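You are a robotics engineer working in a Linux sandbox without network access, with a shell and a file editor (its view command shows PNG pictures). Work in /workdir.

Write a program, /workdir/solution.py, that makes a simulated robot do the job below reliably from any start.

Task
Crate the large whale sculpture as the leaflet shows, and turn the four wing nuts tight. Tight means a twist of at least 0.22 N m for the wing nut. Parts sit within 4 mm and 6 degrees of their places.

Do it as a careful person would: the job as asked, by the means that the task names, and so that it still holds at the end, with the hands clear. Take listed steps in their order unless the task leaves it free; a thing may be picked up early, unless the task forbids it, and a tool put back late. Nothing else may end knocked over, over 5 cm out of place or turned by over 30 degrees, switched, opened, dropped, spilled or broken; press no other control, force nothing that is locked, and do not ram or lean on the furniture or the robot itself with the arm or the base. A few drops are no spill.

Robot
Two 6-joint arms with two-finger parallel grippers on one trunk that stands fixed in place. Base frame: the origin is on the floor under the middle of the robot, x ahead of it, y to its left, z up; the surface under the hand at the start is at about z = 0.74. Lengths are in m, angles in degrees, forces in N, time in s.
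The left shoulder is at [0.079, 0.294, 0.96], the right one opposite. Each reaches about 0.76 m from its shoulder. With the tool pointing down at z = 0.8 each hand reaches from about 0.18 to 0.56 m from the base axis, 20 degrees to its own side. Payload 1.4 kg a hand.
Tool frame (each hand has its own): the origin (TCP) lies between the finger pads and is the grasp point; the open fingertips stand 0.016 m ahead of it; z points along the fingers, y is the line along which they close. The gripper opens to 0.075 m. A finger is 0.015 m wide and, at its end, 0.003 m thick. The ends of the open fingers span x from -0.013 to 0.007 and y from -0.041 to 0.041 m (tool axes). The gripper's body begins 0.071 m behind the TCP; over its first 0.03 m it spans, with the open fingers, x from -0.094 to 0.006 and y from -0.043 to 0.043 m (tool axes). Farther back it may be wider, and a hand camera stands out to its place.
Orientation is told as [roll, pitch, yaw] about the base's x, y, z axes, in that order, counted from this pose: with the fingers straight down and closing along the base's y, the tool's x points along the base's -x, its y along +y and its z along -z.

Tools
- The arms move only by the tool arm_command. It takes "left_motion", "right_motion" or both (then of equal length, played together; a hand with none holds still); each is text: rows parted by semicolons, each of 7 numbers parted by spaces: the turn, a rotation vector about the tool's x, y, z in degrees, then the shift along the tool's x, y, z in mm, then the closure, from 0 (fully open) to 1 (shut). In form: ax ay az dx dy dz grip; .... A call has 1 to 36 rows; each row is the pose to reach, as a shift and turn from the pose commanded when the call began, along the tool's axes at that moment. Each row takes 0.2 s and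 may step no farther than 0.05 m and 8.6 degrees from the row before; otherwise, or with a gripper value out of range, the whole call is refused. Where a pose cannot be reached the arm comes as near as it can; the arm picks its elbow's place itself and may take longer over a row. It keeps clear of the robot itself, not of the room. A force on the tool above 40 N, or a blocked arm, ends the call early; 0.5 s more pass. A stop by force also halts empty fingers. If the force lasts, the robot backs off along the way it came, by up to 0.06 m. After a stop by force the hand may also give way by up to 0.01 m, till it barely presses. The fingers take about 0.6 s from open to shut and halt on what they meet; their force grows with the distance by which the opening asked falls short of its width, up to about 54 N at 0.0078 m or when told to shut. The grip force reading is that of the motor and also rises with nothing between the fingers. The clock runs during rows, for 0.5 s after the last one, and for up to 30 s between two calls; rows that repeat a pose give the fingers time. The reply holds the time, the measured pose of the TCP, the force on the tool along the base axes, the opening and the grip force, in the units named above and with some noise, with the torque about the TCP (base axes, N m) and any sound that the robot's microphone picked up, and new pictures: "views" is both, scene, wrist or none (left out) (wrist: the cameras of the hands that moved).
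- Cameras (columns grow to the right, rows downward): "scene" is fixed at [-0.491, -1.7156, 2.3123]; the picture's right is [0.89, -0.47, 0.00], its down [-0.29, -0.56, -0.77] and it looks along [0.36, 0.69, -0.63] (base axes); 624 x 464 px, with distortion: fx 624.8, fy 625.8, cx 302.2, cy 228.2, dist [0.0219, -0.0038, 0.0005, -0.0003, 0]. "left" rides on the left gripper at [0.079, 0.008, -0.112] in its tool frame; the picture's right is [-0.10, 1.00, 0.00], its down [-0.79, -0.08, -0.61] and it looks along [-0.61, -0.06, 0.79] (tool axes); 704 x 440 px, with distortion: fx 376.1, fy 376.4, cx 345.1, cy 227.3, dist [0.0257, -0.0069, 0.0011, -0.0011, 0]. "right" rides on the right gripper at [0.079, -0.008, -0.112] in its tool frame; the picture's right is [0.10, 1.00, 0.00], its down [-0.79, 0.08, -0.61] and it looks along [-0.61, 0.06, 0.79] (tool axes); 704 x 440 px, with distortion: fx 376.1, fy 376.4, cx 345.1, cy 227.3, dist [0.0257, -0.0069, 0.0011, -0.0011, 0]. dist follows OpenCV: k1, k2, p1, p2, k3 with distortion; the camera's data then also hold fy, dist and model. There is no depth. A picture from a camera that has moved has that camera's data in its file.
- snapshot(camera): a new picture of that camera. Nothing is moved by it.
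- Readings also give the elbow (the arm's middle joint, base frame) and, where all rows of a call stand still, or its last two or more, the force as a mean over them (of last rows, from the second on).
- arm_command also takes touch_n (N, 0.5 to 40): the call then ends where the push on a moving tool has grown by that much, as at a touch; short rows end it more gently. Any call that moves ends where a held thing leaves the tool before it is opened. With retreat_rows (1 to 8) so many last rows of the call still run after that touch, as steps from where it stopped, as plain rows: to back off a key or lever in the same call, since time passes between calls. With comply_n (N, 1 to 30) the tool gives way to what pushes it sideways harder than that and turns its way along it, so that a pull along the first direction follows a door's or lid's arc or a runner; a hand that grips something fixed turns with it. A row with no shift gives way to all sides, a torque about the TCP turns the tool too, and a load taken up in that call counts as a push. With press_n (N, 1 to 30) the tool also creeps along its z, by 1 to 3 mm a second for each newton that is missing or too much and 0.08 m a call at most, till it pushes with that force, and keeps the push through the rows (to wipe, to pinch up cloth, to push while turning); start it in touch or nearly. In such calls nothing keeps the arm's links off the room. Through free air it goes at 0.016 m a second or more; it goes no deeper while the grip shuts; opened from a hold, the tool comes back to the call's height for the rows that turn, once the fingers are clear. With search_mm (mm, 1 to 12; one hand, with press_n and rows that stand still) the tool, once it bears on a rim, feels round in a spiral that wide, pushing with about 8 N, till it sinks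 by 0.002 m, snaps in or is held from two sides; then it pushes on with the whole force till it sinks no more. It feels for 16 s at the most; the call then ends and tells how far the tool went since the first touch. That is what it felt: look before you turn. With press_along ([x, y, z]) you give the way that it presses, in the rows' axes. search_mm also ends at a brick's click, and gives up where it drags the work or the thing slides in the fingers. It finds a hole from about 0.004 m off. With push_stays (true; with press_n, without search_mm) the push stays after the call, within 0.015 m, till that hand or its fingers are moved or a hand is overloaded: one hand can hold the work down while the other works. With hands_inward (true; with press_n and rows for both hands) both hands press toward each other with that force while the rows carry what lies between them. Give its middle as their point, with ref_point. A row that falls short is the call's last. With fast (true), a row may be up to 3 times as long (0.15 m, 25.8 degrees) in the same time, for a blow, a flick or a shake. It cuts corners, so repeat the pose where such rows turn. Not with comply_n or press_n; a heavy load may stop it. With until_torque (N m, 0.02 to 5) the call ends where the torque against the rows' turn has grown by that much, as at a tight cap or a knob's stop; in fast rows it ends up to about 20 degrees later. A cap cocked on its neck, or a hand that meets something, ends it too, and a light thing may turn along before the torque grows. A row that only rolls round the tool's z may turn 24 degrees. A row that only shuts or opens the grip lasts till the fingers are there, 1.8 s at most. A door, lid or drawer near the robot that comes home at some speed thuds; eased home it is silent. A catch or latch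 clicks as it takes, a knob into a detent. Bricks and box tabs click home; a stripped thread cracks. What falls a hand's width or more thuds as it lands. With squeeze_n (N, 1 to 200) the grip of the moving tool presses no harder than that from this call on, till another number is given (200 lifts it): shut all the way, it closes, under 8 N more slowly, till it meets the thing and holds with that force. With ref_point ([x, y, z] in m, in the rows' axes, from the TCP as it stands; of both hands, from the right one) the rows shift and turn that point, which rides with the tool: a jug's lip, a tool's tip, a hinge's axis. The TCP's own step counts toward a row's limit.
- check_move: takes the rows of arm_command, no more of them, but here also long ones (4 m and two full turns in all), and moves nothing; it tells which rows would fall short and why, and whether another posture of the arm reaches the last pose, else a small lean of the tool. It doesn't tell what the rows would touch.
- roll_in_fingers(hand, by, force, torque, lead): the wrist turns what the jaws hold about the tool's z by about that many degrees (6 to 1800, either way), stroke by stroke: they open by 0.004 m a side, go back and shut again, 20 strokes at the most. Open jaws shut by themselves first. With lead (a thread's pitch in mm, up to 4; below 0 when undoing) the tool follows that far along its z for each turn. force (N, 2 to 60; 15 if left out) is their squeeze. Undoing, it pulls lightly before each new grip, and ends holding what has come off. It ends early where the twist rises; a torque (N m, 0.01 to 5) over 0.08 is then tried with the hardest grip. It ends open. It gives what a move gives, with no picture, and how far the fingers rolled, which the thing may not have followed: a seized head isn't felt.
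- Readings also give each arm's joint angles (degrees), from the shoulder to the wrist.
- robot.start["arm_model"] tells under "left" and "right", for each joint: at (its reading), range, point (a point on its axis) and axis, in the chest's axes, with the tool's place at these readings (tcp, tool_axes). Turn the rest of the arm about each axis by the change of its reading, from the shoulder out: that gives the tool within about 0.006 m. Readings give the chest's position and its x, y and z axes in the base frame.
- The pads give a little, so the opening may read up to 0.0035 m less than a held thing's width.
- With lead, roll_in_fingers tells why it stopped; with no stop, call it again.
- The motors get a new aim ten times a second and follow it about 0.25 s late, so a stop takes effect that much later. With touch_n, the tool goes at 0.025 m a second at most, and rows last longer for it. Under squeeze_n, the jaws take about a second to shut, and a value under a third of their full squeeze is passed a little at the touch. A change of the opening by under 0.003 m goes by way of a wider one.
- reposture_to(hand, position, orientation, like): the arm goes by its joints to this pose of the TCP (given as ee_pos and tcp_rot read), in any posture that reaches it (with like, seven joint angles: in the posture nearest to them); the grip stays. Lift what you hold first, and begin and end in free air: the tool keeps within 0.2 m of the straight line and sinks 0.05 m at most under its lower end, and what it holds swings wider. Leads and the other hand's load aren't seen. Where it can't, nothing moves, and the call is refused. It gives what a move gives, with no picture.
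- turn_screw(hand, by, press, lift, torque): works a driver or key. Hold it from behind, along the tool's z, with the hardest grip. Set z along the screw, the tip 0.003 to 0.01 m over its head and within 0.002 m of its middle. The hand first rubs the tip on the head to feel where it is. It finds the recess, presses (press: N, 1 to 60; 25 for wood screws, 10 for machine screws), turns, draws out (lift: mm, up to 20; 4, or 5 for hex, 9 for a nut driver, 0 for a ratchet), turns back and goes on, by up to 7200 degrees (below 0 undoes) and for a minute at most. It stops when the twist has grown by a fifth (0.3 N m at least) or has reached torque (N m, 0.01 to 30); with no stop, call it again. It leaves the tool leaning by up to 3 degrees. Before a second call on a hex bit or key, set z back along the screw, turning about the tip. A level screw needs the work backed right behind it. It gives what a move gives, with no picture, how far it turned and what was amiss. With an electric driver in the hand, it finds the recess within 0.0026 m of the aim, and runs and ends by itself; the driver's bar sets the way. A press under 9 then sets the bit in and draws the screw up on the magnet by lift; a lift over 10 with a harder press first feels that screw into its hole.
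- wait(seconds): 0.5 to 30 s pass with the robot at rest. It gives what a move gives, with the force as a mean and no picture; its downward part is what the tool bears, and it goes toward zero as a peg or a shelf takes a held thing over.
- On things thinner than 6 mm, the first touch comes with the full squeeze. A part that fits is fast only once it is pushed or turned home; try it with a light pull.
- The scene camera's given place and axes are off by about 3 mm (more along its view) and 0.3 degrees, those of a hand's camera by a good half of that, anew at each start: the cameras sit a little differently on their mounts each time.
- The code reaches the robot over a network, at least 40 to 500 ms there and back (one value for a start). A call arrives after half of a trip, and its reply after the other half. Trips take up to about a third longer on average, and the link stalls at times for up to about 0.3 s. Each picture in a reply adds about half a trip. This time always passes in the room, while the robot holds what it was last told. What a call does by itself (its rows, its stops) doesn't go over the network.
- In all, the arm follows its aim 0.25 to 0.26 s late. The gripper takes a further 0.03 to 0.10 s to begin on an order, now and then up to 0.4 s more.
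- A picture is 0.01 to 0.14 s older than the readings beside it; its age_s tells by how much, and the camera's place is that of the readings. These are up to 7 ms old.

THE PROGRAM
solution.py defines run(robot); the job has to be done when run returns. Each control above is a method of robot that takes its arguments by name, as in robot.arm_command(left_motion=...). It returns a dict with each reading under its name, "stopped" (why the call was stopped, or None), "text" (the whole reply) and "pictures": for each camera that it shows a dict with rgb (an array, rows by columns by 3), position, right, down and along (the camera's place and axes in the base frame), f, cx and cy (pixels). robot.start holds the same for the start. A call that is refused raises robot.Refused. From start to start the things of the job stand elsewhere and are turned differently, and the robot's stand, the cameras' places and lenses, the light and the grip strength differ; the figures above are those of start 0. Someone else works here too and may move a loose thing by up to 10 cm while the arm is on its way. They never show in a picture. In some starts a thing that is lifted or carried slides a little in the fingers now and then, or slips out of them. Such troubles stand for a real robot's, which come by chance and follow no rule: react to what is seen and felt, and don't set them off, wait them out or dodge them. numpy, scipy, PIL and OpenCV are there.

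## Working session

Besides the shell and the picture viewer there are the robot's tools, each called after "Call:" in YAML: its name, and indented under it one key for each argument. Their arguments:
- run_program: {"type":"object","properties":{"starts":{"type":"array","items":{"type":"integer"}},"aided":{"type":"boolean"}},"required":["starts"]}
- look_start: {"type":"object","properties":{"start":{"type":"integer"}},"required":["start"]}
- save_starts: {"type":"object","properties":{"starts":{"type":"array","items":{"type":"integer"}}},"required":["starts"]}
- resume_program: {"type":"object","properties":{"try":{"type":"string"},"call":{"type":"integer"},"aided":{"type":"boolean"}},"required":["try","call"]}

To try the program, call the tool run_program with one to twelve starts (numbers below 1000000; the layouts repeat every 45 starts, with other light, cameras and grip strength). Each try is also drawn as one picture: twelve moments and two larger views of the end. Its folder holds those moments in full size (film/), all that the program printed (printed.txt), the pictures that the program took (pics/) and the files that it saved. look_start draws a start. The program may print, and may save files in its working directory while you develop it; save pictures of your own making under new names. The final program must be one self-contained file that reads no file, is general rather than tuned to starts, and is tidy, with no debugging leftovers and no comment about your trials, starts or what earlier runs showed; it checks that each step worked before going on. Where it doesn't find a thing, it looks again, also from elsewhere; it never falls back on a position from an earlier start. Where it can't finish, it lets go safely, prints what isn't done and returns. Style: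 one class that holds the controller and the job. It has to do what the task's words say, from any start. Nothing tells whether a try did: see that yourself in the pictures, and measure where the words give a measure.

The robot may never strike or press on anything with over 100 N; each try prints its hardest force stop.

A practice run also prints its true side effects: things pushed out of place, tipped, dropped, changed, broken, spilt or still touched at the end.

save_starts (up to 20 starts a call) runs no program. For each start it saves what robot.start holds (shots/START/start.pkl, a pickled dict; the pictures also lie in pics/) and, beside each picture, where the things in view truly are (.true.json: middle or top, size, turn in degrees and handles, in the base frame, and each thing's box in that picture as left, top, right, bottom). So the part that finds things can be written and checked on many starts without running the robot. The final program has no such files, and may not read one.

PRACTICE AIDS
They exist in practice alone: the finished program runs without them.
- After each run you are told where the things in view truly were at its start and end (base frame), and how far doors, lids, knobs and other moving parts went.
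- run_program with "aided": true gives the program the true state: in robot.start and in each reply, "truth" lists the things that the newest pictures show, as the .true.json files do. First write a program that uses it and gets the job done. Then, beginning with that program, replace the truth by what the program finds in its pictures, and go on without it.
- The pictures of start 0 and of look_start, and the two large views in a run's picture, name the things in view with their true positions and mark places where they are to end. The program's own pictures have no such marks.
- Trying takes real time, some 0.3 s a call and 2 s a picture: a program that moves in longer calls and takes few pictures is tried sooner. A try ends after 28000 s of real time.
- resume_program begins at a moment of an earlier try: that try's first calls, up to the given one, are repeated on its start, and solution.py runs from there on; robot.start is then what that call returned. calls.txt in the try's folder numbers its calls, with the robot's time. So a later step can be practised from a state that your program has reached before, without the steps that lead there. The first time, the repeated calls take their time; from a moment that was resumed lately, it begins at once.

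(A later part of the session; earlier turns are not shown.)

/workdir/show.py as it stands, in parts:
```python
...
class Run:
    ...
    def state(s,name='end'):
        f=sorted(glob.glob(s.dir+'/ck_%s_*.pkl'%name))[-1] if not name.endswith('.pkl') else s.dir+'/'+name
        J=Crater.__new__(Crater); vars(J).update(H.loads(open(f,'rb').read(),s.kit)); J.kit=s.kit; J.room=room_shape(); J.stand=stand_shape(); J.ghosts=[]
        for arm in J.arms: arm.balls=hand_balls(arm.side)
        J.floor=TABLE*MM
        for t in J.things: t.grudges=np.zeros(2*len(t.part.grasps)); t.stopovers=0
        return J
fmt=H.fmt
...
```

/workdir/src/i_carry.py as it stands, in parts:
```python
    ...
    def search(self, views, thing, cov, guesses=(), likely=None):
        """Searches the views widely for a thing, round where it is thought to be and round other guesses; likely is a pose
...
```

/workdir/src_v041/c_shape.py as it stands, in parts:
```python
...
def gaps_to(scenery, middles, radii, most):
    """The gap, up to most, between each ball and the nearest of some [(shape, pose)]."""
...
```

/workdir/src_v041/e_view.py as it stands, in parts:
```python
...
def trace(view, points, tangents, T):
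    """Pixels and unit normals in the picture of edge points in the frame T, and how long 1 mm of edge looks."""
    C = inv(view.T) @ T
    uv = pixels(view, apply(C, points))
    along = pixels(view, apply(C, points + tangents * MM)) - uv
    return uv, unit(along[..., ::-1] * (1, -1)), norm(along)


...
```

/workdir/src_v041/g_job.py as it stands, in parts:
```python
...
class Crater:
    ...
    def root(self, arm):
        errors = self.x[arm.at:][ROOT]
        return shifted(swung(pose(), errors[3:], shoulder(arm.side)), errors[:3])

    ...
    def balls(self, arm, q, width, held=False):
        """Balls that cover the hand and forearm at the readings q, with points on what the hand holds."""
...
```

```bash
cd /workdir && ls runs/041_start170 runs/041_start170/film; sed -n 100,110p runs/041_start170/trace.txt | cut -c1-200; cat > q.py <<'E'
from show import *
import sim
R=Run('041_start170',sim.KIT)
import glob
J=R.state(sorted([f.split('/')[-1] for f in glob.glob(R.dir+'/ck_crad_*.pkl')],key=lambda f:int(f[8:-4]))[-1])
for t in J.things: print(t.part.name,fmt(t.T))
e=[e for e in R.log if e[0]==128][0]
q=np.radians(np.delete(e[3]['left_joint angles'],2))
arm=J.left
m,r=J.balls(arm,q,0.042)
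for shape,T,name in [(t.part.shape,t.T,t.part.name) for t in J.things]+[(J.stand,J.root(arm),'stand')]:
    g=gaps_to([(shape,T)],m,r,0.06)
    if g.min()<0.05: print(name,g.min()/MM,g.argmin(),len(g),m[g.argmin()]/MM,r[g.argmin()]/MM)
print(m[-11:]/MM)
print(e[3]['text'])
e=[e for e in R.log if e[0]==127][0]
print(e[3]['text'])
E
python q.py
```

```text
runs/041_start170:
calls.txt
ck_crad_114.pkl
ck_crad_89.pkl
ck_end_182.pkl
ck_survey_68.pkl
ck_whal_136.pkl
ck_whal_181.pkl
film
film.png
log.pkl
pics
printed.txt
solution.py
trace.txt

runs/041_start170/film:
00_0s.png
01_18s.png
02_41s.png
03_61s.png
04_108s.png
05_151s.png
06_205s.png
07_288s.png
08_340s.png
09_413s.png
10_514s.png
11_605s.png
[114 379] left [-0.3  0.1  0.4] [-0.1 -0.  57.3] F [ 1. -0. -1.] w 23.2
[114 379] MOVE whale (145.4 330.6 -26.3|0.0 -0.0 135.9) l54s12*:8.8 pinch [14.  0. 23.] to (-130.0 -145.0 -25.7|0.0 0.0 150.0)
[116 390]   track left base ok share 0.90 seen 266 sur 0 [-0.46  0.31 -0.56  0.03 -0.   -0.02]
[116 390]   track left whale ok share 0.90 seen 101 sur 0 [-0.94 -0.75  0.34 -0.12  0.02 -0.26]
[116 390]   track left long slat ok share 0.88 seen 43 sur 0 [-0.53  1.37  0.21  0.01  0.02 -0.13]
[116 390]   track left long slat ok share 0.89 seen 37 sur 0 [-0.66  1.1   0.17  0.01  0.02 -0.07]
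[116 390]   track left long slat ok share 0.90 seen 39 sur 0 [-0.44  1.05  0.12  0.02  0.01 -0.1 ]
[118 394]   track left base ok share 0.83 seen 127 sur 1 [-0.73  0.07 -0.4   0.01  0.02 -0.05]
[118 394]   track left whale ok share 0.65 seen 70 sur 0 [ 0.23  0.33 -0.15  0.12  0.13  0.08]
[119 396] settle 0.14 in 1
[122 400] settle 0.26 in 2
base (0.0 0.0 0.0|0.0 0.0 0.0)
long rack (-84.3 254.3 -26.9|0.1 0.1 177.9)
short rack (-51.9 443.5 -26.7|-0.3 0.2 -180.0)
lid (30.9 -457.3 -26.5|-0.0 0.4 1.1)
whale (145.4 330.6 -26.3|0.0 -0.0 135.9)
post (172.3 -214.4 -25.7|-0.2 -0.0 31.7)
post (-169.0 -280.7 -25.7|0.2 -0.0 127.5)
post (-2.1 -208.8 -25.7|0.1 -0.1 -53.2)
post (137.3 -146.4 -25.8|0.2 -0.2 -80.9)
cradle (-0.3 22.1 -4.4|-0.0 0.1 0.6)
cradle (-0.0 -64.1 -4.3|-0.0 0.2 0.1)
nut (-144.0 -38.7 -25.9|-0.0 -0.1 104.2)
nut (-137.1 30.5 -26.0|-0.1 0.0 54.4)
nut (-138.3 -168.9 -26.0|-0.1 -0.0 61.6)
nut (-91.7 -271.9 -25.9|0.1 0.0 43.8)
long slat (-82.4 305.3 -21.0|0.1 0.1 177.9)
long slat (-83.7 271.3 -20.9|0.1 0.1 177.9)
long slat (-84.9 237.3 -20.8|0.1 0.1 177.9)
long slat (-86.2 203.3 -20.7|0.1 0.1 177.9)
short slat (-52.0 494.5 -20.4|-0.3 0.2 -180.0)
short slat (-52.0 460.5 -20.6|-0.3 0.2 -180.0)
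short slat (-51.9 426.5 -20.8|-0.3 0.2 -180.0)
short slat (-51.9 392.5 -21.0|-0.3 0.2 -180.0)
base 8.360852563381194 0 111 [-91.48 -76.44   9.96] 1.6
nut 34.53283044695854 8 111 [-95.34 -74.85  13.43] 2.0
nut 37.6800274848938 19 111 [-118.2  -115.94   12.4 ] 2.5
stand 47.83815658092499 108 111 [-237.55  -25.2   200.62] 54.0
[[-374.83  299.25  229.08]
 [-356.03  254.41  240.74]
 [-335.73  205.98  253.32]
 [-285.39  170.58  290.07]
 [-346.19  144.92  289.37]
 [-296.11  111.6   271.93]
 [-276.79   66.52  246.95]
 [-256.55   19.09  227.41]
 [-237.55  -25.2   200.62]
 [-218.98  -67.82  150.15]
 [-199.43 -115.42  197.61]]
clock: 423.0
left_ee_pos: [0.3894, -0.2679, 0.799]
left_tcp_rot: [5.9, -57.1, -25.4]
left_wrist_force: [2.6, 2.9, 3.6]
left_torque: [0.07, -0.04, 0.31]
left_gripper_width: 0.0415
left_grip_force: 55.2
left_joint angles: [67.8, 76.1, 0.0, 38.2, 20.4, 129.7, 28.4]
left_elbow: [0.164, 0.0436, 1.023]
right_ee_pos: [0.2463, -0.326, 1.0493]
right_tcp_rot: [-0.1, -17.7, -7.9]
right_wrist_force: [1.2, 1.0, 0.7]
right_torque: [-0.02, -0.02, -0.04]
right_gripper_width: 0.0232
right_grip_force: 0.0
right_joint angles: [-7.8, -22.2, 0.0, 105.7, 78.8, 90.1, 0.0]
right_elbow: [-0.0198, -0.2881, 1.205]
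left joints allow a turn about the tool's z of: [20.0, -90.0]
chest position: [0.0001, 0.0003, 0.9601]
chest axes: [[1.0, 0.0, 0.0], [0.0, 1.0, -0.0002], [0.0, 0.0002, 1.0]]
clock: 422.1
left_ee_pos: [0.3896, -0.2675, 0.799]
left_tcp_rot: [5.5, -56.8, -25.3]
left_wrist_force: [0.2, 7.5, 3.5]
left_torque: [-0.04, -0.03, 0.3]
left_gripper_width: 0.0415
left_grip_force: 55.3
left_joint angles: [67.6, 75.7, 0.0, 38.7, 20.2, 129.2, 28.4]
left_elbow: [0.164, 0.0431, 1.0238]
right_ee_pos: [0.2464, -0.326, 1.0493]
right_tcp_rot: [-0.1, -17.7, -7.9]
right_wrist_force: [-0.5, 1.3, 0.5]
right_torque: [-0.02, 0.02, -0.02]
right_gripper_width: 0.0232
right_grip_force: 0.1
right_joint angles: [-7.8, -22.2, 0.0, 105.7, 78.8, 90.1, 0.0]
right_elbow: [-0.0198, -0.2881, 1.205]
left joints allow a turn about the tool's z of: [30.0, -90.0]
chest position: [0.0001, 0.0003, 0.9601]
chest axes: [[1.0, 0.0, 0.0], [0.0, 1.0, -0.0002], [0.0, 0.0002, 1.0]]
```

```bash
cd /workdir && cat src/b_geom.py src/c_shape.py src/e_view.py
```

```text
# ---------------------------------------------------------------- rigid poses

def among(item, items):
    return any(item is other for other in items)


def unit(v):
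    v = np.asarray(v, float)
    return v / np.maximum(np.linalg.norm(v, axis=-1, keepdims=True), 1e-12)


def norm(v):
    return np.linalg.norm(v, axis=-1)


def wrap(angle, period=2 * np.pi):
    return (angle + period / 2) % period - period / 2


def turn(vector):
    vector = np.asarray(vector, float)
    return cv2.Rodrigues(vector)[0] if vector.ndim == 1 else Rotation.from_rotvec(vector).as_matrix()


def rotvec(R):
    return Rotation.from_matrix(R).as_rotvec()


def pose(p=(0, 0, 0), R=np.eye(3)):
    p = np.asarray(p, float)
    T = np.zeros(np.broadcast_shapes(p.shape[:-1], R.shape[:-2]) + (4, 4))
    T[..., :3, :3], T[..., :3, 3], T[..., 3, 3] = R, p, 1
    return T


def flat(x, y, z, yaw=0.0):
    """An upright pose from millimetres and degrees."""
    return pose(np.array([x, y, z]) * MM, turn(EZ * yaw * DEG))


def inv(T):
    R = np.swapaxes(T[..., :3, :3], -1, -2)
    return pose(-(R @ T[..., :3, 3:])[..., 0], R)


def apply(T, points):
    points = np.asarray(points, float)
    if points.ndim == 1:
        return T[..., :3, :3] @ points + T[..., :3, 3]
    return points @ np.swapaxes(T[..., :3, :3], -1, -2) + T[..., None, :3, 3]


def shifted(T, d):
    return pose(T[..., :3, 3] + d, T[..., :3, :3])


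def swung(T, vector, point):
    """T turned by a rotation vector about a point."""
    return pose(point, turn(vector)) @ shifted(T, -np.asarray(point))


def nudge(T, d):
    """T moved by d = (shift, rotation vector) in its own axes."""
    return T @ pose(d[..., :3], turn(d[..., 3:]))


def offset(A, B):
    """The d for which nudge(A, d) is B."""
    D = inv(A) @ B
    return np.concatenate([D[..., :3, 3], rotvec(D[..., :3, :3])], -1)


def adjoint(T):
    """Takes a small nudge in the axes of T to the same motion in the axes that T is given in."""
    A = np.zeros((6, 6))
    A[:3, :3] = A[3:, 3:] = T[:3, :3]
    A[:3, 3:] = np.cross(T[:3, 3], T[:3, :3].T).T
    return A


def yaw_of(T):
    return np.arctan2(T[..., 1, 0], T[..., 0, 0])


def spread(shift_mm, turn_deg, axes=np.eye(3)):
    """Covariance of a nudge from its standard deviations along the columns of axes."""
    A = np.kron(np.eye(2), axes) * np.r_[np.ones(3) * shift_mm * MM, np.ones(3) * turn_deg * DEG]
    return A @ A.T


def grid(area, pitch, level):
    """Points on a level that fill the area between two corners."""
    return np.stack(np.meshgrid(*[np.arange(a, b, pitch) for a, b in np.transpose(area)], [level]), -1).reshape(-1, 3)


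def varied(poses, costs, count):
    """The indices of the cheapest poses that differ well from one another."""
    costs, chosen = costs.copy(), []
    while len(chosen) < count and np.isfinite(costs.min()):
        chosen.append(costs.argmin())
        costs[norm(offset(poses[chosen[-1]], poses) / np.repeat([0.02, 14 * DEG], 3)) < 1] = np.inf
    return chosen


# ---------------------------------------------------------------- shapes: edges to see and convex solids to avoid

def rectangle(w, h, x=0.0, y=0.0):
    return np.array([(-w, -h), (w, -h), (w, h), (-w, h)]) / 2 + (x, y)


def circle(radius, x=0.0, y=0.0, n=12):
    a = np.arange(n) * 2 * np.pi / n
    return np.c_[np.cos(a), np.sin(a)] * radius * (1 + 0.66 * (1 / np.cos(np.pi / n) - 1)) + (x, y)


def edge(a, b, n1, n2):
    """A straight edge, in millimetres, between faces with the normals n1 and n2."""
    return [("edge", np.array([a, b, unit(n1), unit(n2)], float))]


def rim(outline, z, up=1, hollow=False):
    """The edges round a level face, or round a hole in it; the outline runs anticlockwise."""
    return [piece for a, b in zip(outline, np.roll(outline, -1, 0))
            for piece in edge((*a, z), (*b, z), EZ * up, EZ * up if hollow else (b[1] - a[1], a[0] - b[0], 0))]


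def prism(outline, z0, z1, bevel=0.0):
    outline = np.asarray(outline, float)
    along = unit(np.roll(outline, -1, 0) - outline)
    sides = np.c_[along[:, 1], -along[:, 0], np.zeros(len(along))]
    pieces = rim(outline, z0 + bevel, -1) + rim(outline, z1 - bevel)
    for k, p in enumerate(outline):
        if np.cross(sides[k - 1], sides[k])[2] > 0.55:
            pieces += edge((*p, z0 + 1), (*p, z1 - 1), sides[k - 1], sides[k])
    return pieces


def pocket(outline, depth):
    floor = []
    for a, b in zip(outline, np.roll(outline, -1, 0)):
        wall = unit([a[1] - b[1], b[0] - a[0], 0]) - 0.45 * EZ
        floor += edge((*a, -depth), (*b, -depth), wall, wall)
    return rim(outline, 0, hollow=True) + floor


def tube(*stations):
    """A round body through stations (x, y, z, radius); its outline depends on the view."""
    return [("tube", np.array([a, b], float)) for a, b in zip(stations, stations[1:])]


def solid(corners):
    return [("solid", np.array(corners, float))]


def block(outline, z0, z1):
    return solid([(*p, z) for p in outline for z in (z0, z1)])


def moved(pieces, T):
    result = []
    for kind, data in pieces:
        data, places = data.copy(), 2 if kind == "edge" else len(data)
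        data[:, :3] = data[:, :3] @ T[:3, :3].T
        data[:places, :3] += T[:3, 3] / MM
        result.append((kind, data))
    return result


def stood_up(pieces):
    """Pieces drawn in the xy plane, turned into the xz plane."""
    return moved(pieces, pose(R=turn(EX * np.pi / 2)))


def make_shape(pieces, pitch, wide=1.0):
    """Samples the pieces every pitch millimetres into arrays in metres; its tubes are so much wider along y."""
    edges, tubes, planes, corners = [np.zeros((0, 12))], [np.zeros((0, 9))], [], []
    for kind, data in pieces:
        if kind == "solid":
            planes.append(np.unique(ConvexHull(data * MM).equations.round(6), axis=0))
            corners.append(data * MM)
            continue
        step = data[1] - data[0]
        n = max(1, round(norm(step) / pitch))
        line = (data[0] + np.outer((np.arange(n) + 0.5) / n, step)) * MM
        if kind == "edge":
            edges.append(np.c_[line, np.tile(np.r_[unit(step), data[2], data[3]], (n, 1))])
        else:
            tubes += [np.c_[line, np.tile(np.r_[unit(step[:3]), step[3] / norm(step[:3]), side], (n, 1))]
                      for side in (1, -1)]
    most = max(len(p) for p in planes)
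    low, high = np.vstack(corners).min(0), np.vstack(corners).max(0)
    shape = Record(edges=np.vstack(edges), tubes=np.vstack(tubes), corners=corners, middle=(low + high) / 2,
                   half=(high - low) / 2, pitch=pitch, stretch=np.array([1, wide, 1]),
                   planes=np.array([p[np.arange(most) % len(p)] for p in planes]))
    trial = np.random.default_rng(0).uniform(low, high, (1500, 3))
    shape.core = trial[distance(shape, trial) < -1.2 * MM][:24]
    return shape


def outline(shape, eye, every=1):
    """Points and tangents of the shape's edges, and which of them face each eye; all in the shape's frame."""
    E, U, eye = shape.edges[::every], shape.tubes[::every | 1], eye[..., None, :]
    ray = unit(eye - E[:, :3])
    facing = np.maximum((ray * E[:, 6:9]).sum(-1), (ray * E[:, 9:12]).sum(-1)) > 0.08
    points, tangents = np.broadcast_to(E[:, :3], ray.shape), np.broadcast_to(E[:, 3:6], ray.shape)
    if not len(U):
        return points, tangents, facing
    ray = unit(eye / shape.stretch - U[:, :3])
    across = U[:, 4:7] - ray * (ray * U[:, 4:7]).sum(-1, keepdims=True)
    lean = np.clip(U[:, 7] / np.maximum(norm(across), 0.02), -1, 1)[..., None]
    normal = U[:, 8:] * np.sqrt(1 - lean ** 2) * np.cross(ray, unit(across)) - lean * unit(across)
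    return (np.concatenate([points, (U[:, :3] + U[:, 3:4] * normal) * shape.stretch], -2),
            np.concatenate([tangents, np.cross(ray, normal) * shape.stretch], -2),
            np.concatenate([facing, np.abs(lean[..., 0]) < 1], -1))


def distance(shape, points):
    """A lower bound of each point's distance from the shape, below zero inside it."""
    planes = shape.planes.reshape(-1, 4).astype(np.float32)
    heights = planes[:, :3] @ points.reshape(-1, 3).T.astype(np.float32) + planes[:, 3:]
    return heights.reshape(*shape.planes.shape[:2], -1).max(1).min(0).reshape(points.shape[:-1])


def gaps_to(scenery, middles, radii, most):
    """The gap, up to most, between each ball and the nearest of some [(shape, pose)]."""
    points, radii = np.ascontiguousarray(middles.reshape(-1, 3).T), np.broadcast_to(radii, middles.shape[:-1]).ravel()
    gaps, low, high = np.full(len(radii), most), (points - radii).min(1), (points + radii).max(1)
    for shape, T in scenery:
        middle, half = apply(T, shape.middle), np.abs(T[:3, :3]) @ shape.half + most
        if (middle + half > low).all() and (middle - half < high).all():
            local = T[:3, :3].T @ (points - middle[:, None])
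            near = np.flatnonzero((np.abs(local) - shape.half[:, None]).max(0) - radii < gaps)
            if len(near):
                gaps[near] = np.minimum(gaps[near], distance(shape, local[:, near].T + shape.middle) - radii[near])
    return gaps.reshape(middles.shape[:-1])


def hidden(shape, eye, points):
    """Which points lie behind the shape; all in the shape's frame."""
    length = norm(points - eye)
    rays = (points - eye) / length[:, None]
    depth, radius = rays @ (shape.middle - eye), norm(shape.half)
    near = np.flatnonzero((np.sum((shape.middle - eye) ** 2) - depth ** 2 < radius ** 2) & (depth - radius < length))
    result = np.zeros(len(points), bool)
    if len(near):
        slope = np.tensordot(rays[near], shape.planes[..., :3], (1, 2)) + 1e-12
        t = -(shape.planes[..., :3] @ eye + shape.planes[..., 3] + 0.4 * MM) / slope
        enter = np.maximum(np.where(slope < 0, t, -np.inf).max(2), 0)
        leave = np.minimum(np.where(slope > 0, t, np.inf).min(2), length[near, None])
        result[near] = (enter < leave).any(1)
    return result


# ---------------------------------------------------------------- pictures and the fitting of shapes to them

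SWELL = 0.25 * MM           # how far a thing's rounded edges may seem to lie inside or outside its model


def make_view(picture):
    """A picture with its lens; T is to hold the camera's pose and free is 0 where the robot is in the way."""
    rgb = np.ascontiguousarray(picture["rgb"])
    free = np.zeros(rgb.shape[:2], np.uint8)
    free[3:-3, 3:-3] = 1
    return Record(f=np.array([picture["f"], picture.get("fy", picture["f"])]), c=np.array([picture["cx"], picture["cy"]]),
                  dist=np.array(picture.get("dist", np.zeros(5)), float), free=free, slopes={}, T=np.eye(4),
                  smooth=cv2.GaussianBlur(rgb.astype(np.float32), (0, 0), 0.7))


def pixels(view, points):
    """Pixels of points given in the camera's frame."""
    z = np.maximum(points[..., 2], 1e-3)
    x, y = np.clip(points[..., 0] / z, -1.6, 1.6), np.clip(points[..., 1] / z, -1.6, 1.6)
    k1, k2, p1, p2, k3 = view.dist
    r2 = x * x + y * y
    k = 1 + r2 * (k1 + r2 * (k2 + r2 * k3))
    return np.stack([x * k + 2 * p1 * x * y + p2 * (r2 + 2 * x * x),
                     y * k + p1 * (r2 + 2 * y * y) + 2 * p2 * x * y], -1) * view.f + view.c


def project(view, points):
    return pixels(view, apply(inv(view.T), points))


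def cells(view, uv):
    """Row and column of the nearest pixel, which is on the border for all that lies outside."""
    h, w = view.free.shape
    return np.clip(uv[..., 1] + 0.5, 0, h - 1).astype(int), np.clip(uv[..., 0] + 0.5, 0, w - 1).astype(int)


def sample(image, uv):
    """The image's values between its pixels; uv has two leading axes."""
    return cv2.remap(image, uv.astype(np.float32), None, cv2.INTER_LINEAR)


def silhouette(view, bodies, grow=0):
    """The mask of the convex hulls of some sets of points."""
    mask = np.zeros_like(view.free)
    for corners in bodies:
        corners = apply(inv(view.T), corners)
        if (corners[:, 2] > 0.015).all():
            cv2.fillConvexPoly(mask, cv2.convexHull(pixels(view, corners).round().astype(np.int32)), 1)
    return cv2.dilate(mask, cv2.getStructuringElement(cv2.MORPH_ELLIPSE, (2 * grow + 1, 2 * grow + 1)))


def visible_edges(view, shape, T, others=()):
    """The points and tangents, in the shape's frame, of the edges that neither it nor others [(shape, pose)] hide."""
    points, tangents, keep = outline(shape, apply(inv(T), view.T[:3, 3]))
    keep = keep & (view.free[cells(view, project(view, apply(T, points)))] > 0)
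    points, tangents = points[keep], tangents[keep]
    for other, P in [(shape, T), *others]:
        keep = ~hidden(other, apply(inv(P), view.T[:3, 3]), apply(inv(P) @ T, points))
        points, tangents = points[keep], tangents[keep]
    return points, tangents


def trace(view, points, tangents, T):
    """Pixels and unit normals in the picture of edge points in the frame T, and how long 1 mm of edge looks."""
    C = inv(view.T) @ T
    uv = pixels(view, apply(C, points))
    along = pixels(view, apply(C, points + tangents * MM)) - uv
    return uv, unit(along[..., ::-1] * (1, -1)), norm(along)


def slope_map(view, blur):
    """Edge strength from 0 to 255 for eight directions, each widened by blur pixels."""
    if blur not in view.slopes:
        image = np.sqrt(view.smooth + 4)
        gx, gy = (cv2.Sobel(image, -1, *d, scale=1 / 8) for d in ((1, 0), (0, 1)))
        xx, xy, yy = (cv2.transform(a * b, np.ones((1, 3))) for a, b in ((gx, gx), (gx, gy), (gy, gy)))
        size = np.sqrt((xx - yy) ** 2 + 4 * xy ** 2) + 1e-9
        strength = 255 * size / (size + 0.04) * view.free
        kernel = cv2.getStructuringElement(cv2.MORPH_ELLIPSE, (2 * blur - 1, 2 * blur - 1))
        maps = []
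        for a in np.arange(8) * np.pi / 4:
            match = np.maximum(((xx - yy) * float(np.cos(a)) + 2 * xy * float(np.sin(a))) / size, 0) ** 2
            match = cv2.dilate((match * match * strength).astype(np.uint8), kernel)
            maps.append(cv2.GaussianBlur(match, (0, 0), 0.3 + 0.6 * blur))
        view.slopes[blur] = np.stack(maps)
    return view.slopes[blur]


def edge_support(view, shape, tries, blur, mask=None, most=120):
    """For each pose in tries, the summed strength of the shape's edges and their number, as parts of all its edges."""
    every = max(1, (len(shape.edges) + len(shape.tubes)) // most)
    mask, strength, number = view.free if mask is None else mask, [], []
    for T in np.array_split(tries, 1 + len(tries) // 1000):
        points, tangents, facing = outline(shape, apply(inv(T), view.T[:3, 3]), every)
        uv, normals, _ = trace(view, points, tangents, T)
        direction = np.round(np.arctan2(normals[..., 1], normals[..., 0]) * 8 / np.pi).astype(int) % 8
        row, column = cells(view, uv)
        seen = facing & (mask[row, column] > 0)
        total = np.maximum(facing.sum(1), 1)
        strength.append((slope_map(view, blur)[direction, row, column] * seen).sum(1) / 255 / total)
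        number.append(seen.sum(1) / total)
    return np.concatenate(strength), np.concatenate(number)


def climb(score, T, cov, blurs, count=250):
    """Random search round T, from coarse to fine, for the pose with the best score(tries, blur)."""
    rng, best = np.random.default_rng(0), 0.0
    for blur in blurs:
        steps = rng.standard_normal((count, 6)) @ np.linalg.cholesky(cov + 1e-14 * np.eye(6)).T
        steps[0] = 0
        scores = score(nudge(T, steps), blur)
        elite = steps[np.argsort(-scores)[:count // 12]]
        T, best, cov = nudge(T, elite[0]), scores.max(), 0.6 * np.cov(elite.T) + 0.12 * cov
    return T, best


def nearest_edges(view, uv, normals, reach):
    """For each pixel, the offset along its normal of the most fitting edge, and that edge's weight."""
    steps = np.arange(-reach - 1.5, reach + 1.6, 0.5)
    line = uv[:, None] + normals[:, None] * steps[:, None]
    side = normals[:, None, ::-1] * (1, -1)
    profile = sum(sample(view.smooth, line + k * side) for k in (-1.2, 0, 1.2)) / 3
    slope = norm(profile[:, 2:] - profile[:, :-2])
    strength = slope[:, 1:-1] * 10 / np.sqrt(profile[:, 2:-2].mean(2) + 10)
    peak = (slope[:, 1:-1] >= slope[:, :-2]) & (slope[:, 1:-1] > slope[:, 2:])
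    weight = peak * view.free[cells(view, line[:, 2:-2])] * strength ** 2 / (strength ** 2 + 36)
    best, k = (weight * np.exp(-(steps[2:-2] / reach) ** 2)).argmax(1), np.arange(len(uv))
    a, b, c = slope[k, best], slope[k, best + 1], slope[k, best + 2]
    return steps[best + 2] + 0.25 * (a - c) / np.minimum(a - 2 * b + c, -1e-6) * peak[k, best], weight[k, best]


def pixel_jacobian(view, points, normals, T):
    """How far the pixels of points in the frame T move along their normals as T is nudged."""
    C = inv(view.T) @ T
    X = apply(C, points)
    g = np.c_[normals * view.f, -(normals * view.f * X[:, :2]).sum(1) / X[:, 2]] / X[:, 2:] @ C[:3, :3]
    return np.c_[g, np.cross(points, g)]


def fit_shape(views, shape, T, cov, others=(), reaches=(5, 3, 2, 2), start=None):
    """Fits the shape's pose to pictures; cov is how far T may be off. share is the part of the edges that was found."""
    prior, now = np.linalg.inv(cov), T if start is None else start
    for reach in reaches:
        matches = []
        for view in views:
            points, tangents = visible_edges(view, shape, now, others)
            if len(points) >= 6:
                uv, normals, length = trace(view, points, tangents, now)
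                gap, weight = nearest_edges(view, uv, normals, reach)
                size = np.minimum(length * shape.pitch / 4, 1)
                matches.append((view, points, normals, uv + normals * gap[:, None], weight, size))
        if not matches:
            return Record(T=T, info=np.zeros((6, 6)), share=0.0, seen=0.0)
        weight, size = (np.concatenate([m[k] for m in matches]) for k in (4, 5))
        outward = (np.vstack([m[1] for m in matches]) - shape.middle) / shape.half
        for _ in range(4):
            miss = np.concatenate([((found - project(v, apply(now, p))) * n).sum(1) for v, p, n, found, *_ in matches])
            J = np.vstack([pixel_jacobian(v, p, n, now) for v, p, n, *_ in matches])
            J = np.c_[J, miss, J[:, :3] * outward * SWELL]
            A = J.T @ (J * (size * weight / (1 + (miss / (0.3 * reach)) ** 2) ** 2)[:, None])
            A = A[:7, :7] - A[:7, 7:] @ np.linalg.solve(A[7:, 7:] + np.eye(3), A[7:, :7])
            info = A[:6, :6]
            now = nudge(now, np.linalg.solve(info + prior, A[:6, 6] - prior @ offset(T, now)))
    good = (np.abs(miss) < 1.2) * np.minimum(weight * 2, 1)
    return Record(T=now, info=info, share=(good * size).sum() / size.sum(), seen=size.sum())


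def tints(view):
    """Red and blue against green, as logarithms, and the brightness."""
    image = np.log(cv2.GaussianBlur(view.smooth, (0, 0), 1.0) + 6)
    return image[..., 0] - image[..., 1], image[..., 2] - image[..., 1], image[..., 1]
```

```bash
cd /workdir && cat > q.py <<'E'
import glob,re,collections
C=collections.defaultdict(lambda:[0,0,[]])
for f in sorted(glob.glob('runs/04[01]_*/trace.txt')+glob.glob('runs/039_*/trace.txt')):
    cur=None
    for l in open(f):
        m=re.search(r'MOVE (.*?) \((.*?)\) (\S+):(\S+) pinch',l)
        if m:
            d=m.group(3); t=int(re.match(r'[lr](\d+)',d).group(1))
            y=float(m.group(2).split()[1]); cross=(d[0]=='r' and y>200) or (d[0]=='l' and y<-60)
            key=(m.group(1),'cross' if cross else '','steep' if t<40 else 'flat','hand' if '><' in d else 'spot' if '*' in d else 'seat'); cur=key; C[key][0]+=1; info=f[5:17]+' '+d+':'+m.group(4)
        elif 'TROUBLE' in l and cur:
            C[cur][1]+=1; C[cur][2].append(info+' '+l.split("(",1)[1][1:34]); cur=None
for k in sorted(C):
    print(k,C[k][:2])
    if 'slat' in k[0] or k[1]:
        for x in C[k][2]: print('      ',x)
E
python q.py; grep -n "SHORT" runs/04[01]_*/trace.txt | cut -c1-260
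```

```text
('cradle', '', 'flat', 'seat') [21, 1]
('cradle', '', 'flat', 'spot') [9, 2]
('cradle', '', 'steep', 'seat') [47, 2]
('cradle', '', 'steep', 'spot') [3, 1]
('cradle', 'cross', 'steep', 'seat') [3, 1]
       039_start105 r24/24:1.5 the cradle does not go into its p
('lid', '', 'flat', 'seat') [7, 1]
('lid', '', 'steep', 'seat') [26, 5]
('lid', '', 'steep', 'spot') [2, 0]
('long slat', '', 'flat', 'seat') [6, 0]
('long slat', '', 'steep', 'hand') [2, 0]
('long slat', '', 'steep', 'seat') [51, 3]
       039_start104 l6/6:0.0 the long slat does not go into it
       041_start127 l18/18:0.1 something near the long slat has 
       041_start131 l12/12:0.4 the long slat does not go into it
('long slat', 'cross', 'flat', 'seat') [19, 0]
('long slat', 'cross', 'steep', 'seat') [41, 0]
('nut', '', 'flat', 'seat') [17, 9]
('nut', '', 'steep', 'hand') [1, 1]
('nut', '', 'steep', 'seat') [96, 12]
('nut', '', 'steep', 'spot') [6, 1]
('nut', 'cross', 'flat', 'seat') [1, 0]
('nut', 'cross', 'steep', 'seat') [2, 0]
('nut', 'cross', 'steep', 'spot') [1, 0]
('post', '', 'flat', 'seat') [43, 0]
('post', '', 'flat', 'spot') [3, 0]
('post', '', 'steep', 'seat') [65, 0]
('post', 'cross', 'flat', 'seat') [6, 1]
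       039_start108 l42/42:3.8 there is no clear way for the lef
('post', 'cross', 'steep', 'seat') [3, 0]
('short slat', '', 'flat', 'hand') [5, 0]
('short slat', '', 'flat', 'seat') [15, 0]
('short slat', '', 'steep', 'hand') [30, 2]
       041_start127 l5R><63,27/12:40.9 the fingers did not get hold of t
       041_start127 l8R><51,54/6:38.8 the short slat is not where it wa
('short slat', '', 'steep', 'seat') [61, 5]
       041_start127 l24/24:0.7 the left arm was stopped with the
       041_start127 l24/24:0.8 the hand met something on its way
       041_start127 l24/24:0.8 the hand met something on its way
       041_start127 l24/24:2.1 the hand met something on its way
       041_start127 l6/6:2.7 the short slat is not where it wa
('short slat', 'cross', 'flat', 'seat') [13, 5]
       040_start116 r54/54v31:4.9 there is no clear way for the rig
       040_start116 r54/54v31:7.4 there is no clear way for the rig
       040_start119 r60/60v16:4.8 there is no clear way for the rig
       040_start119 r60/60v31:7.3 there is no clear way for the rig
       041_start126 r54/54v31:6.3 the short slat is not where it wa
('short slat', 'cross', 'steep', 'seat') [1, 0]
('whale', '', 'flat', 'seat') [19, 8]
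('whale', '', 'flat', 'spot') [8, 5]
('whale', '', 'steep', 'seat') [16, 0]
('whale', '', 'steep', 'spot') [28, 3]
('whale', 'cross', 'flat', 'seat') [1, 0]
('whale', 'cross', 'flat', 'spot') [1, 0]
('whale', 'cross', 'steep', 'seat') [2, 0]
runs/040_start120/trace.txt:907:[628 1327] SHORT ["right hand out of reach, approached as far as the arm can: row 1 (row 1: the arm can't take that pose from this posture; short by 0.0 m and 3.0 degrees)"]
runs/040_start122/trace.txt:769:[541 1152] SHORT ["right hand out of reach, approached as far as the arm can: row 1 (row 1: the arm can't take that pose from this posture; short by 0.0 m and 3.0 degrees)"]
runs/040_start124/trace.txt:1096:[871 1712] SHORT ["right hand out of reach, approached as far as the arm can: row 1 (row 1: the arm can't take that pose from this posture; short by 0.0 m and 3.0 degrees)"]
runs/040_start124/trace.txt:1105:[881 1732] SHORT ["right hand out of reach, approached as far as the arm can: row 1 (row 1: the arm can't take that pose from this posture; short by 0.0 m and 3.0 degrees)"]
runs/040_start125/trace.txt:921:[652 1588] SHORT ["right hand out of reach, approached as far as the arm can: row 1 (row 1: the arm can't take that pose from this posture; short by 0.0 m and 4.0 degrees)"]
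runs/041_start127/trace.txt:443:[301 683] SHORT ['left hand out of reach, approached as far as the arm can: row 18 (row 18: the arm would meet the other arm; short by 0.006 m and 1.0 degrees)']
runs/041_start130/trace.txt:1058:[809 1996] SHORT ["right hand out of reach, approached as far as the arm can: row 1 (row 1: the arm can't take that pose from this posture; short by 0.0 m and 6.0 degrees)"]
runs/041_start133/trace.txt:800:[536 1190] SHORT ["right hand out of reach, approached as far as the arm can: row 1 (row 1: the arm can't take that pose from this posture; short by 0.0 m and 4.0 degrees)"]
runs/041_start133/trace.txt:807:[542 1202] SHORT ["right hand out of reach, approached as far as the arm can: row 1 (row 1: the arm can't take that pose from this posture; short by 0.0 m and 3.0 degrees)"]
runs/041_start133/trace.txt:828:[568 1257] SHORT ["right hand out of reach, approached as far as the arm can: row 1 (row 1: the arm can't take that pose from this posture; short by 0.0 m and 4.0 degrees)"]
```

```bash
cd /workdir && sed -i "s/if 'slat' in k\[0\] or k\[1\]:/if 'slat' not in k[0]:/; s/\[1:34\]/[1:60].strip()/" q.py && python q.py | grep -v "slat'\|post'" | cut -c1-130
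```

```text
('cradle', '', 'flat', 'seat') [21, 1]
       039_start106 r54s24/54:5.2 no hand can bring a whale to its place') advance
('cradle', '', 'flat', 'spot') [9, 2]
       041_start134 l49s28R*:9.9 the cradle has slipped out of the fingers') send
       041_start160 r65s39R*:15.7 the cradle sits askew in the fingers') carry
('cradle', '', 'steep', 'seat') [47, 2]
       039_start111 l15s15/0:3.2 the cradle has slipped out of the fingers') put_in
       041_start128 r12/12:1.2 the cradle has slipped out of the fingers') send
('cradle', '', 'steep', 'spot') [3, 1]
       041_start128 r13s15R*:13.7 the right arm was stopped on its way: stopped in row 8 (rig
('cradle', 'cross', 'steep', 'seat') [3, 1]
       039_start105 r24/24:1.5 the cradle does not go into its place') put_in
('lid', '', 'flat', 'seat') [7, 1]
       040_start124 r54/54:2.9 the lid does not go into its place') put_in
('lid', '', 'steep', 'seat') [26, 5]
       039_start112 r30/30:1.1 the lid is not where it was') carry
       039_start113 r30/30:1.1 the lid is not where it was') carry
       040_start123 r0/0:0.0 the lid is not where it was') carry
       040_start124 r36/36:1.2 the lid is not where it was') carry
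       040_start124 r36/36:5.2 the lid does not go into its place') put_in
('lid', '', 'steep', 'spot') [2, 0]
('nut', '', 'flat', 'seat') [17, 9]
       040_start114 r42/42:2.8 a nut has come off its rod') advance
       040_start115 r48s15/48:6.4 a nut has come off its rod') advance
       040_start123 l48s15/48:5.0 a nut has come off its rod') advance
       040_start124 r42/42:4.0 the hand was stopped beside a nut') advance
       040_start125 r42/42:2.6 a nut has come off its rod') advance
       040_start125 l42/42:2.6 a nut has come off its rod') advance
       040_start125 r42/42:2.8 the hand was stopped beside a nut') advance
       040_start125 l54/54:3.8 something near the nut has moved') carry
       041_start160 l42s15/42:6.1 a nut is not yet down and tight') advance
('nut', '', 'steep', 'hand') [1, 1]
       040_start123 r2><43,81/18:42.0 a nut has come off its rod') advance
('nut', '', 'steep', 'seat') [96, 12]
       039_start112 r18/18:1.5 the nut has slipped out of the fingers') put_in
       039_start113 l36/36:2.6 the fingers did not get hold of the nut') carry
       040_start114 r12/12:3.2 a nut has come off its rod') advance
       040_start116 r12/12:1.3 the nut is not where it was') carry
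       040_start120 r24/24:2.4 a nut is not yet down and tight') advance
       040_start120 r24/24:2.5 the hand was stopped beside a nut') advance
       040_start120 r6/6:1.2 a nut has come off its rod') advance
       040_start120 r0/0:1.1 no hand can bring a nut to its place') advance
       040_start125 r0/0:1.0 a nut has come off its rod') advance
       041_start129 r0/0:3.1 the nut has slipped out of the fingers') send
       041_start133 r24/24:2.1 the nut is not where it was') carry
       041_start165 l6/6:1.4 the nut has slipped out of the fingers') send
('nut', '', 'steep', 'spot') [6, 1]
       040_start125 l30s30R*:47.4 the nut is not where it was') carry
('nut', 'cross', 'flat', 'seat') [1, 0]
('nut', 'cross', 'steep', 'seat') [2, 0]
('nut', 'cross', 'steep', 'spot') [1, 0]
       039_start108 l42/42:3.8 there is no clear way for the left arm') travel
('whale', '', 'flat', 'seat') [19, 8]
       039_start112 l54/54:1.4 the whale is not where it was') carry
       040_start117 l48/48:2.9 the whale is not where it was') carry
       040_start117 l48/48:4.6 the whale is not where it was') carry
       040_start120 l42/42:1.3 the whale is not where it was') carry
       040_start120 l54/54:3.4 the whale is not where it was') carry
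       040_start120 l42/42:5.9 the whale is not where it was') carry
       040_start120 l54/54:7.9 the whale is not where it was') carry
       040_start125 l49/49:3.5 the whale is not where it was') carry
('whale', '', 'flat', 'spot') [8, 5]
       040_start115 l42R*:12.5 the whale has slipped out of the fingers') send
       040_start125 l54s12*:9.2 there is no clear way for the left arm') travel
       040_start125 l54*:9.9 the whale is not where it was') carry
       041_start160 l42R*:12.9 the whale sits askew in the fingers') carry
       041_start170 l54s12*:8.8 a whale cannot be found') advance
('whale', '', 'steep', 'seat') [16, 0]
('whale', '', 'steep', 'spot') [28, 3]
       039_start103 l23R*:9.6 the whale sits askew in the fingers') carry
       039_start112 l23R*:9.1 the whale sits askew in the fingers') carry
       040_start114 l36*:4.0 the whale is not where it was') carry
('whale', 'cross', 'flat', 'seat') [1, 0]
('whale', 'cross', 'flat', 'spot') [1, 0]
('whale', 'cross', 'steep', 'seat') [2, 0]
```

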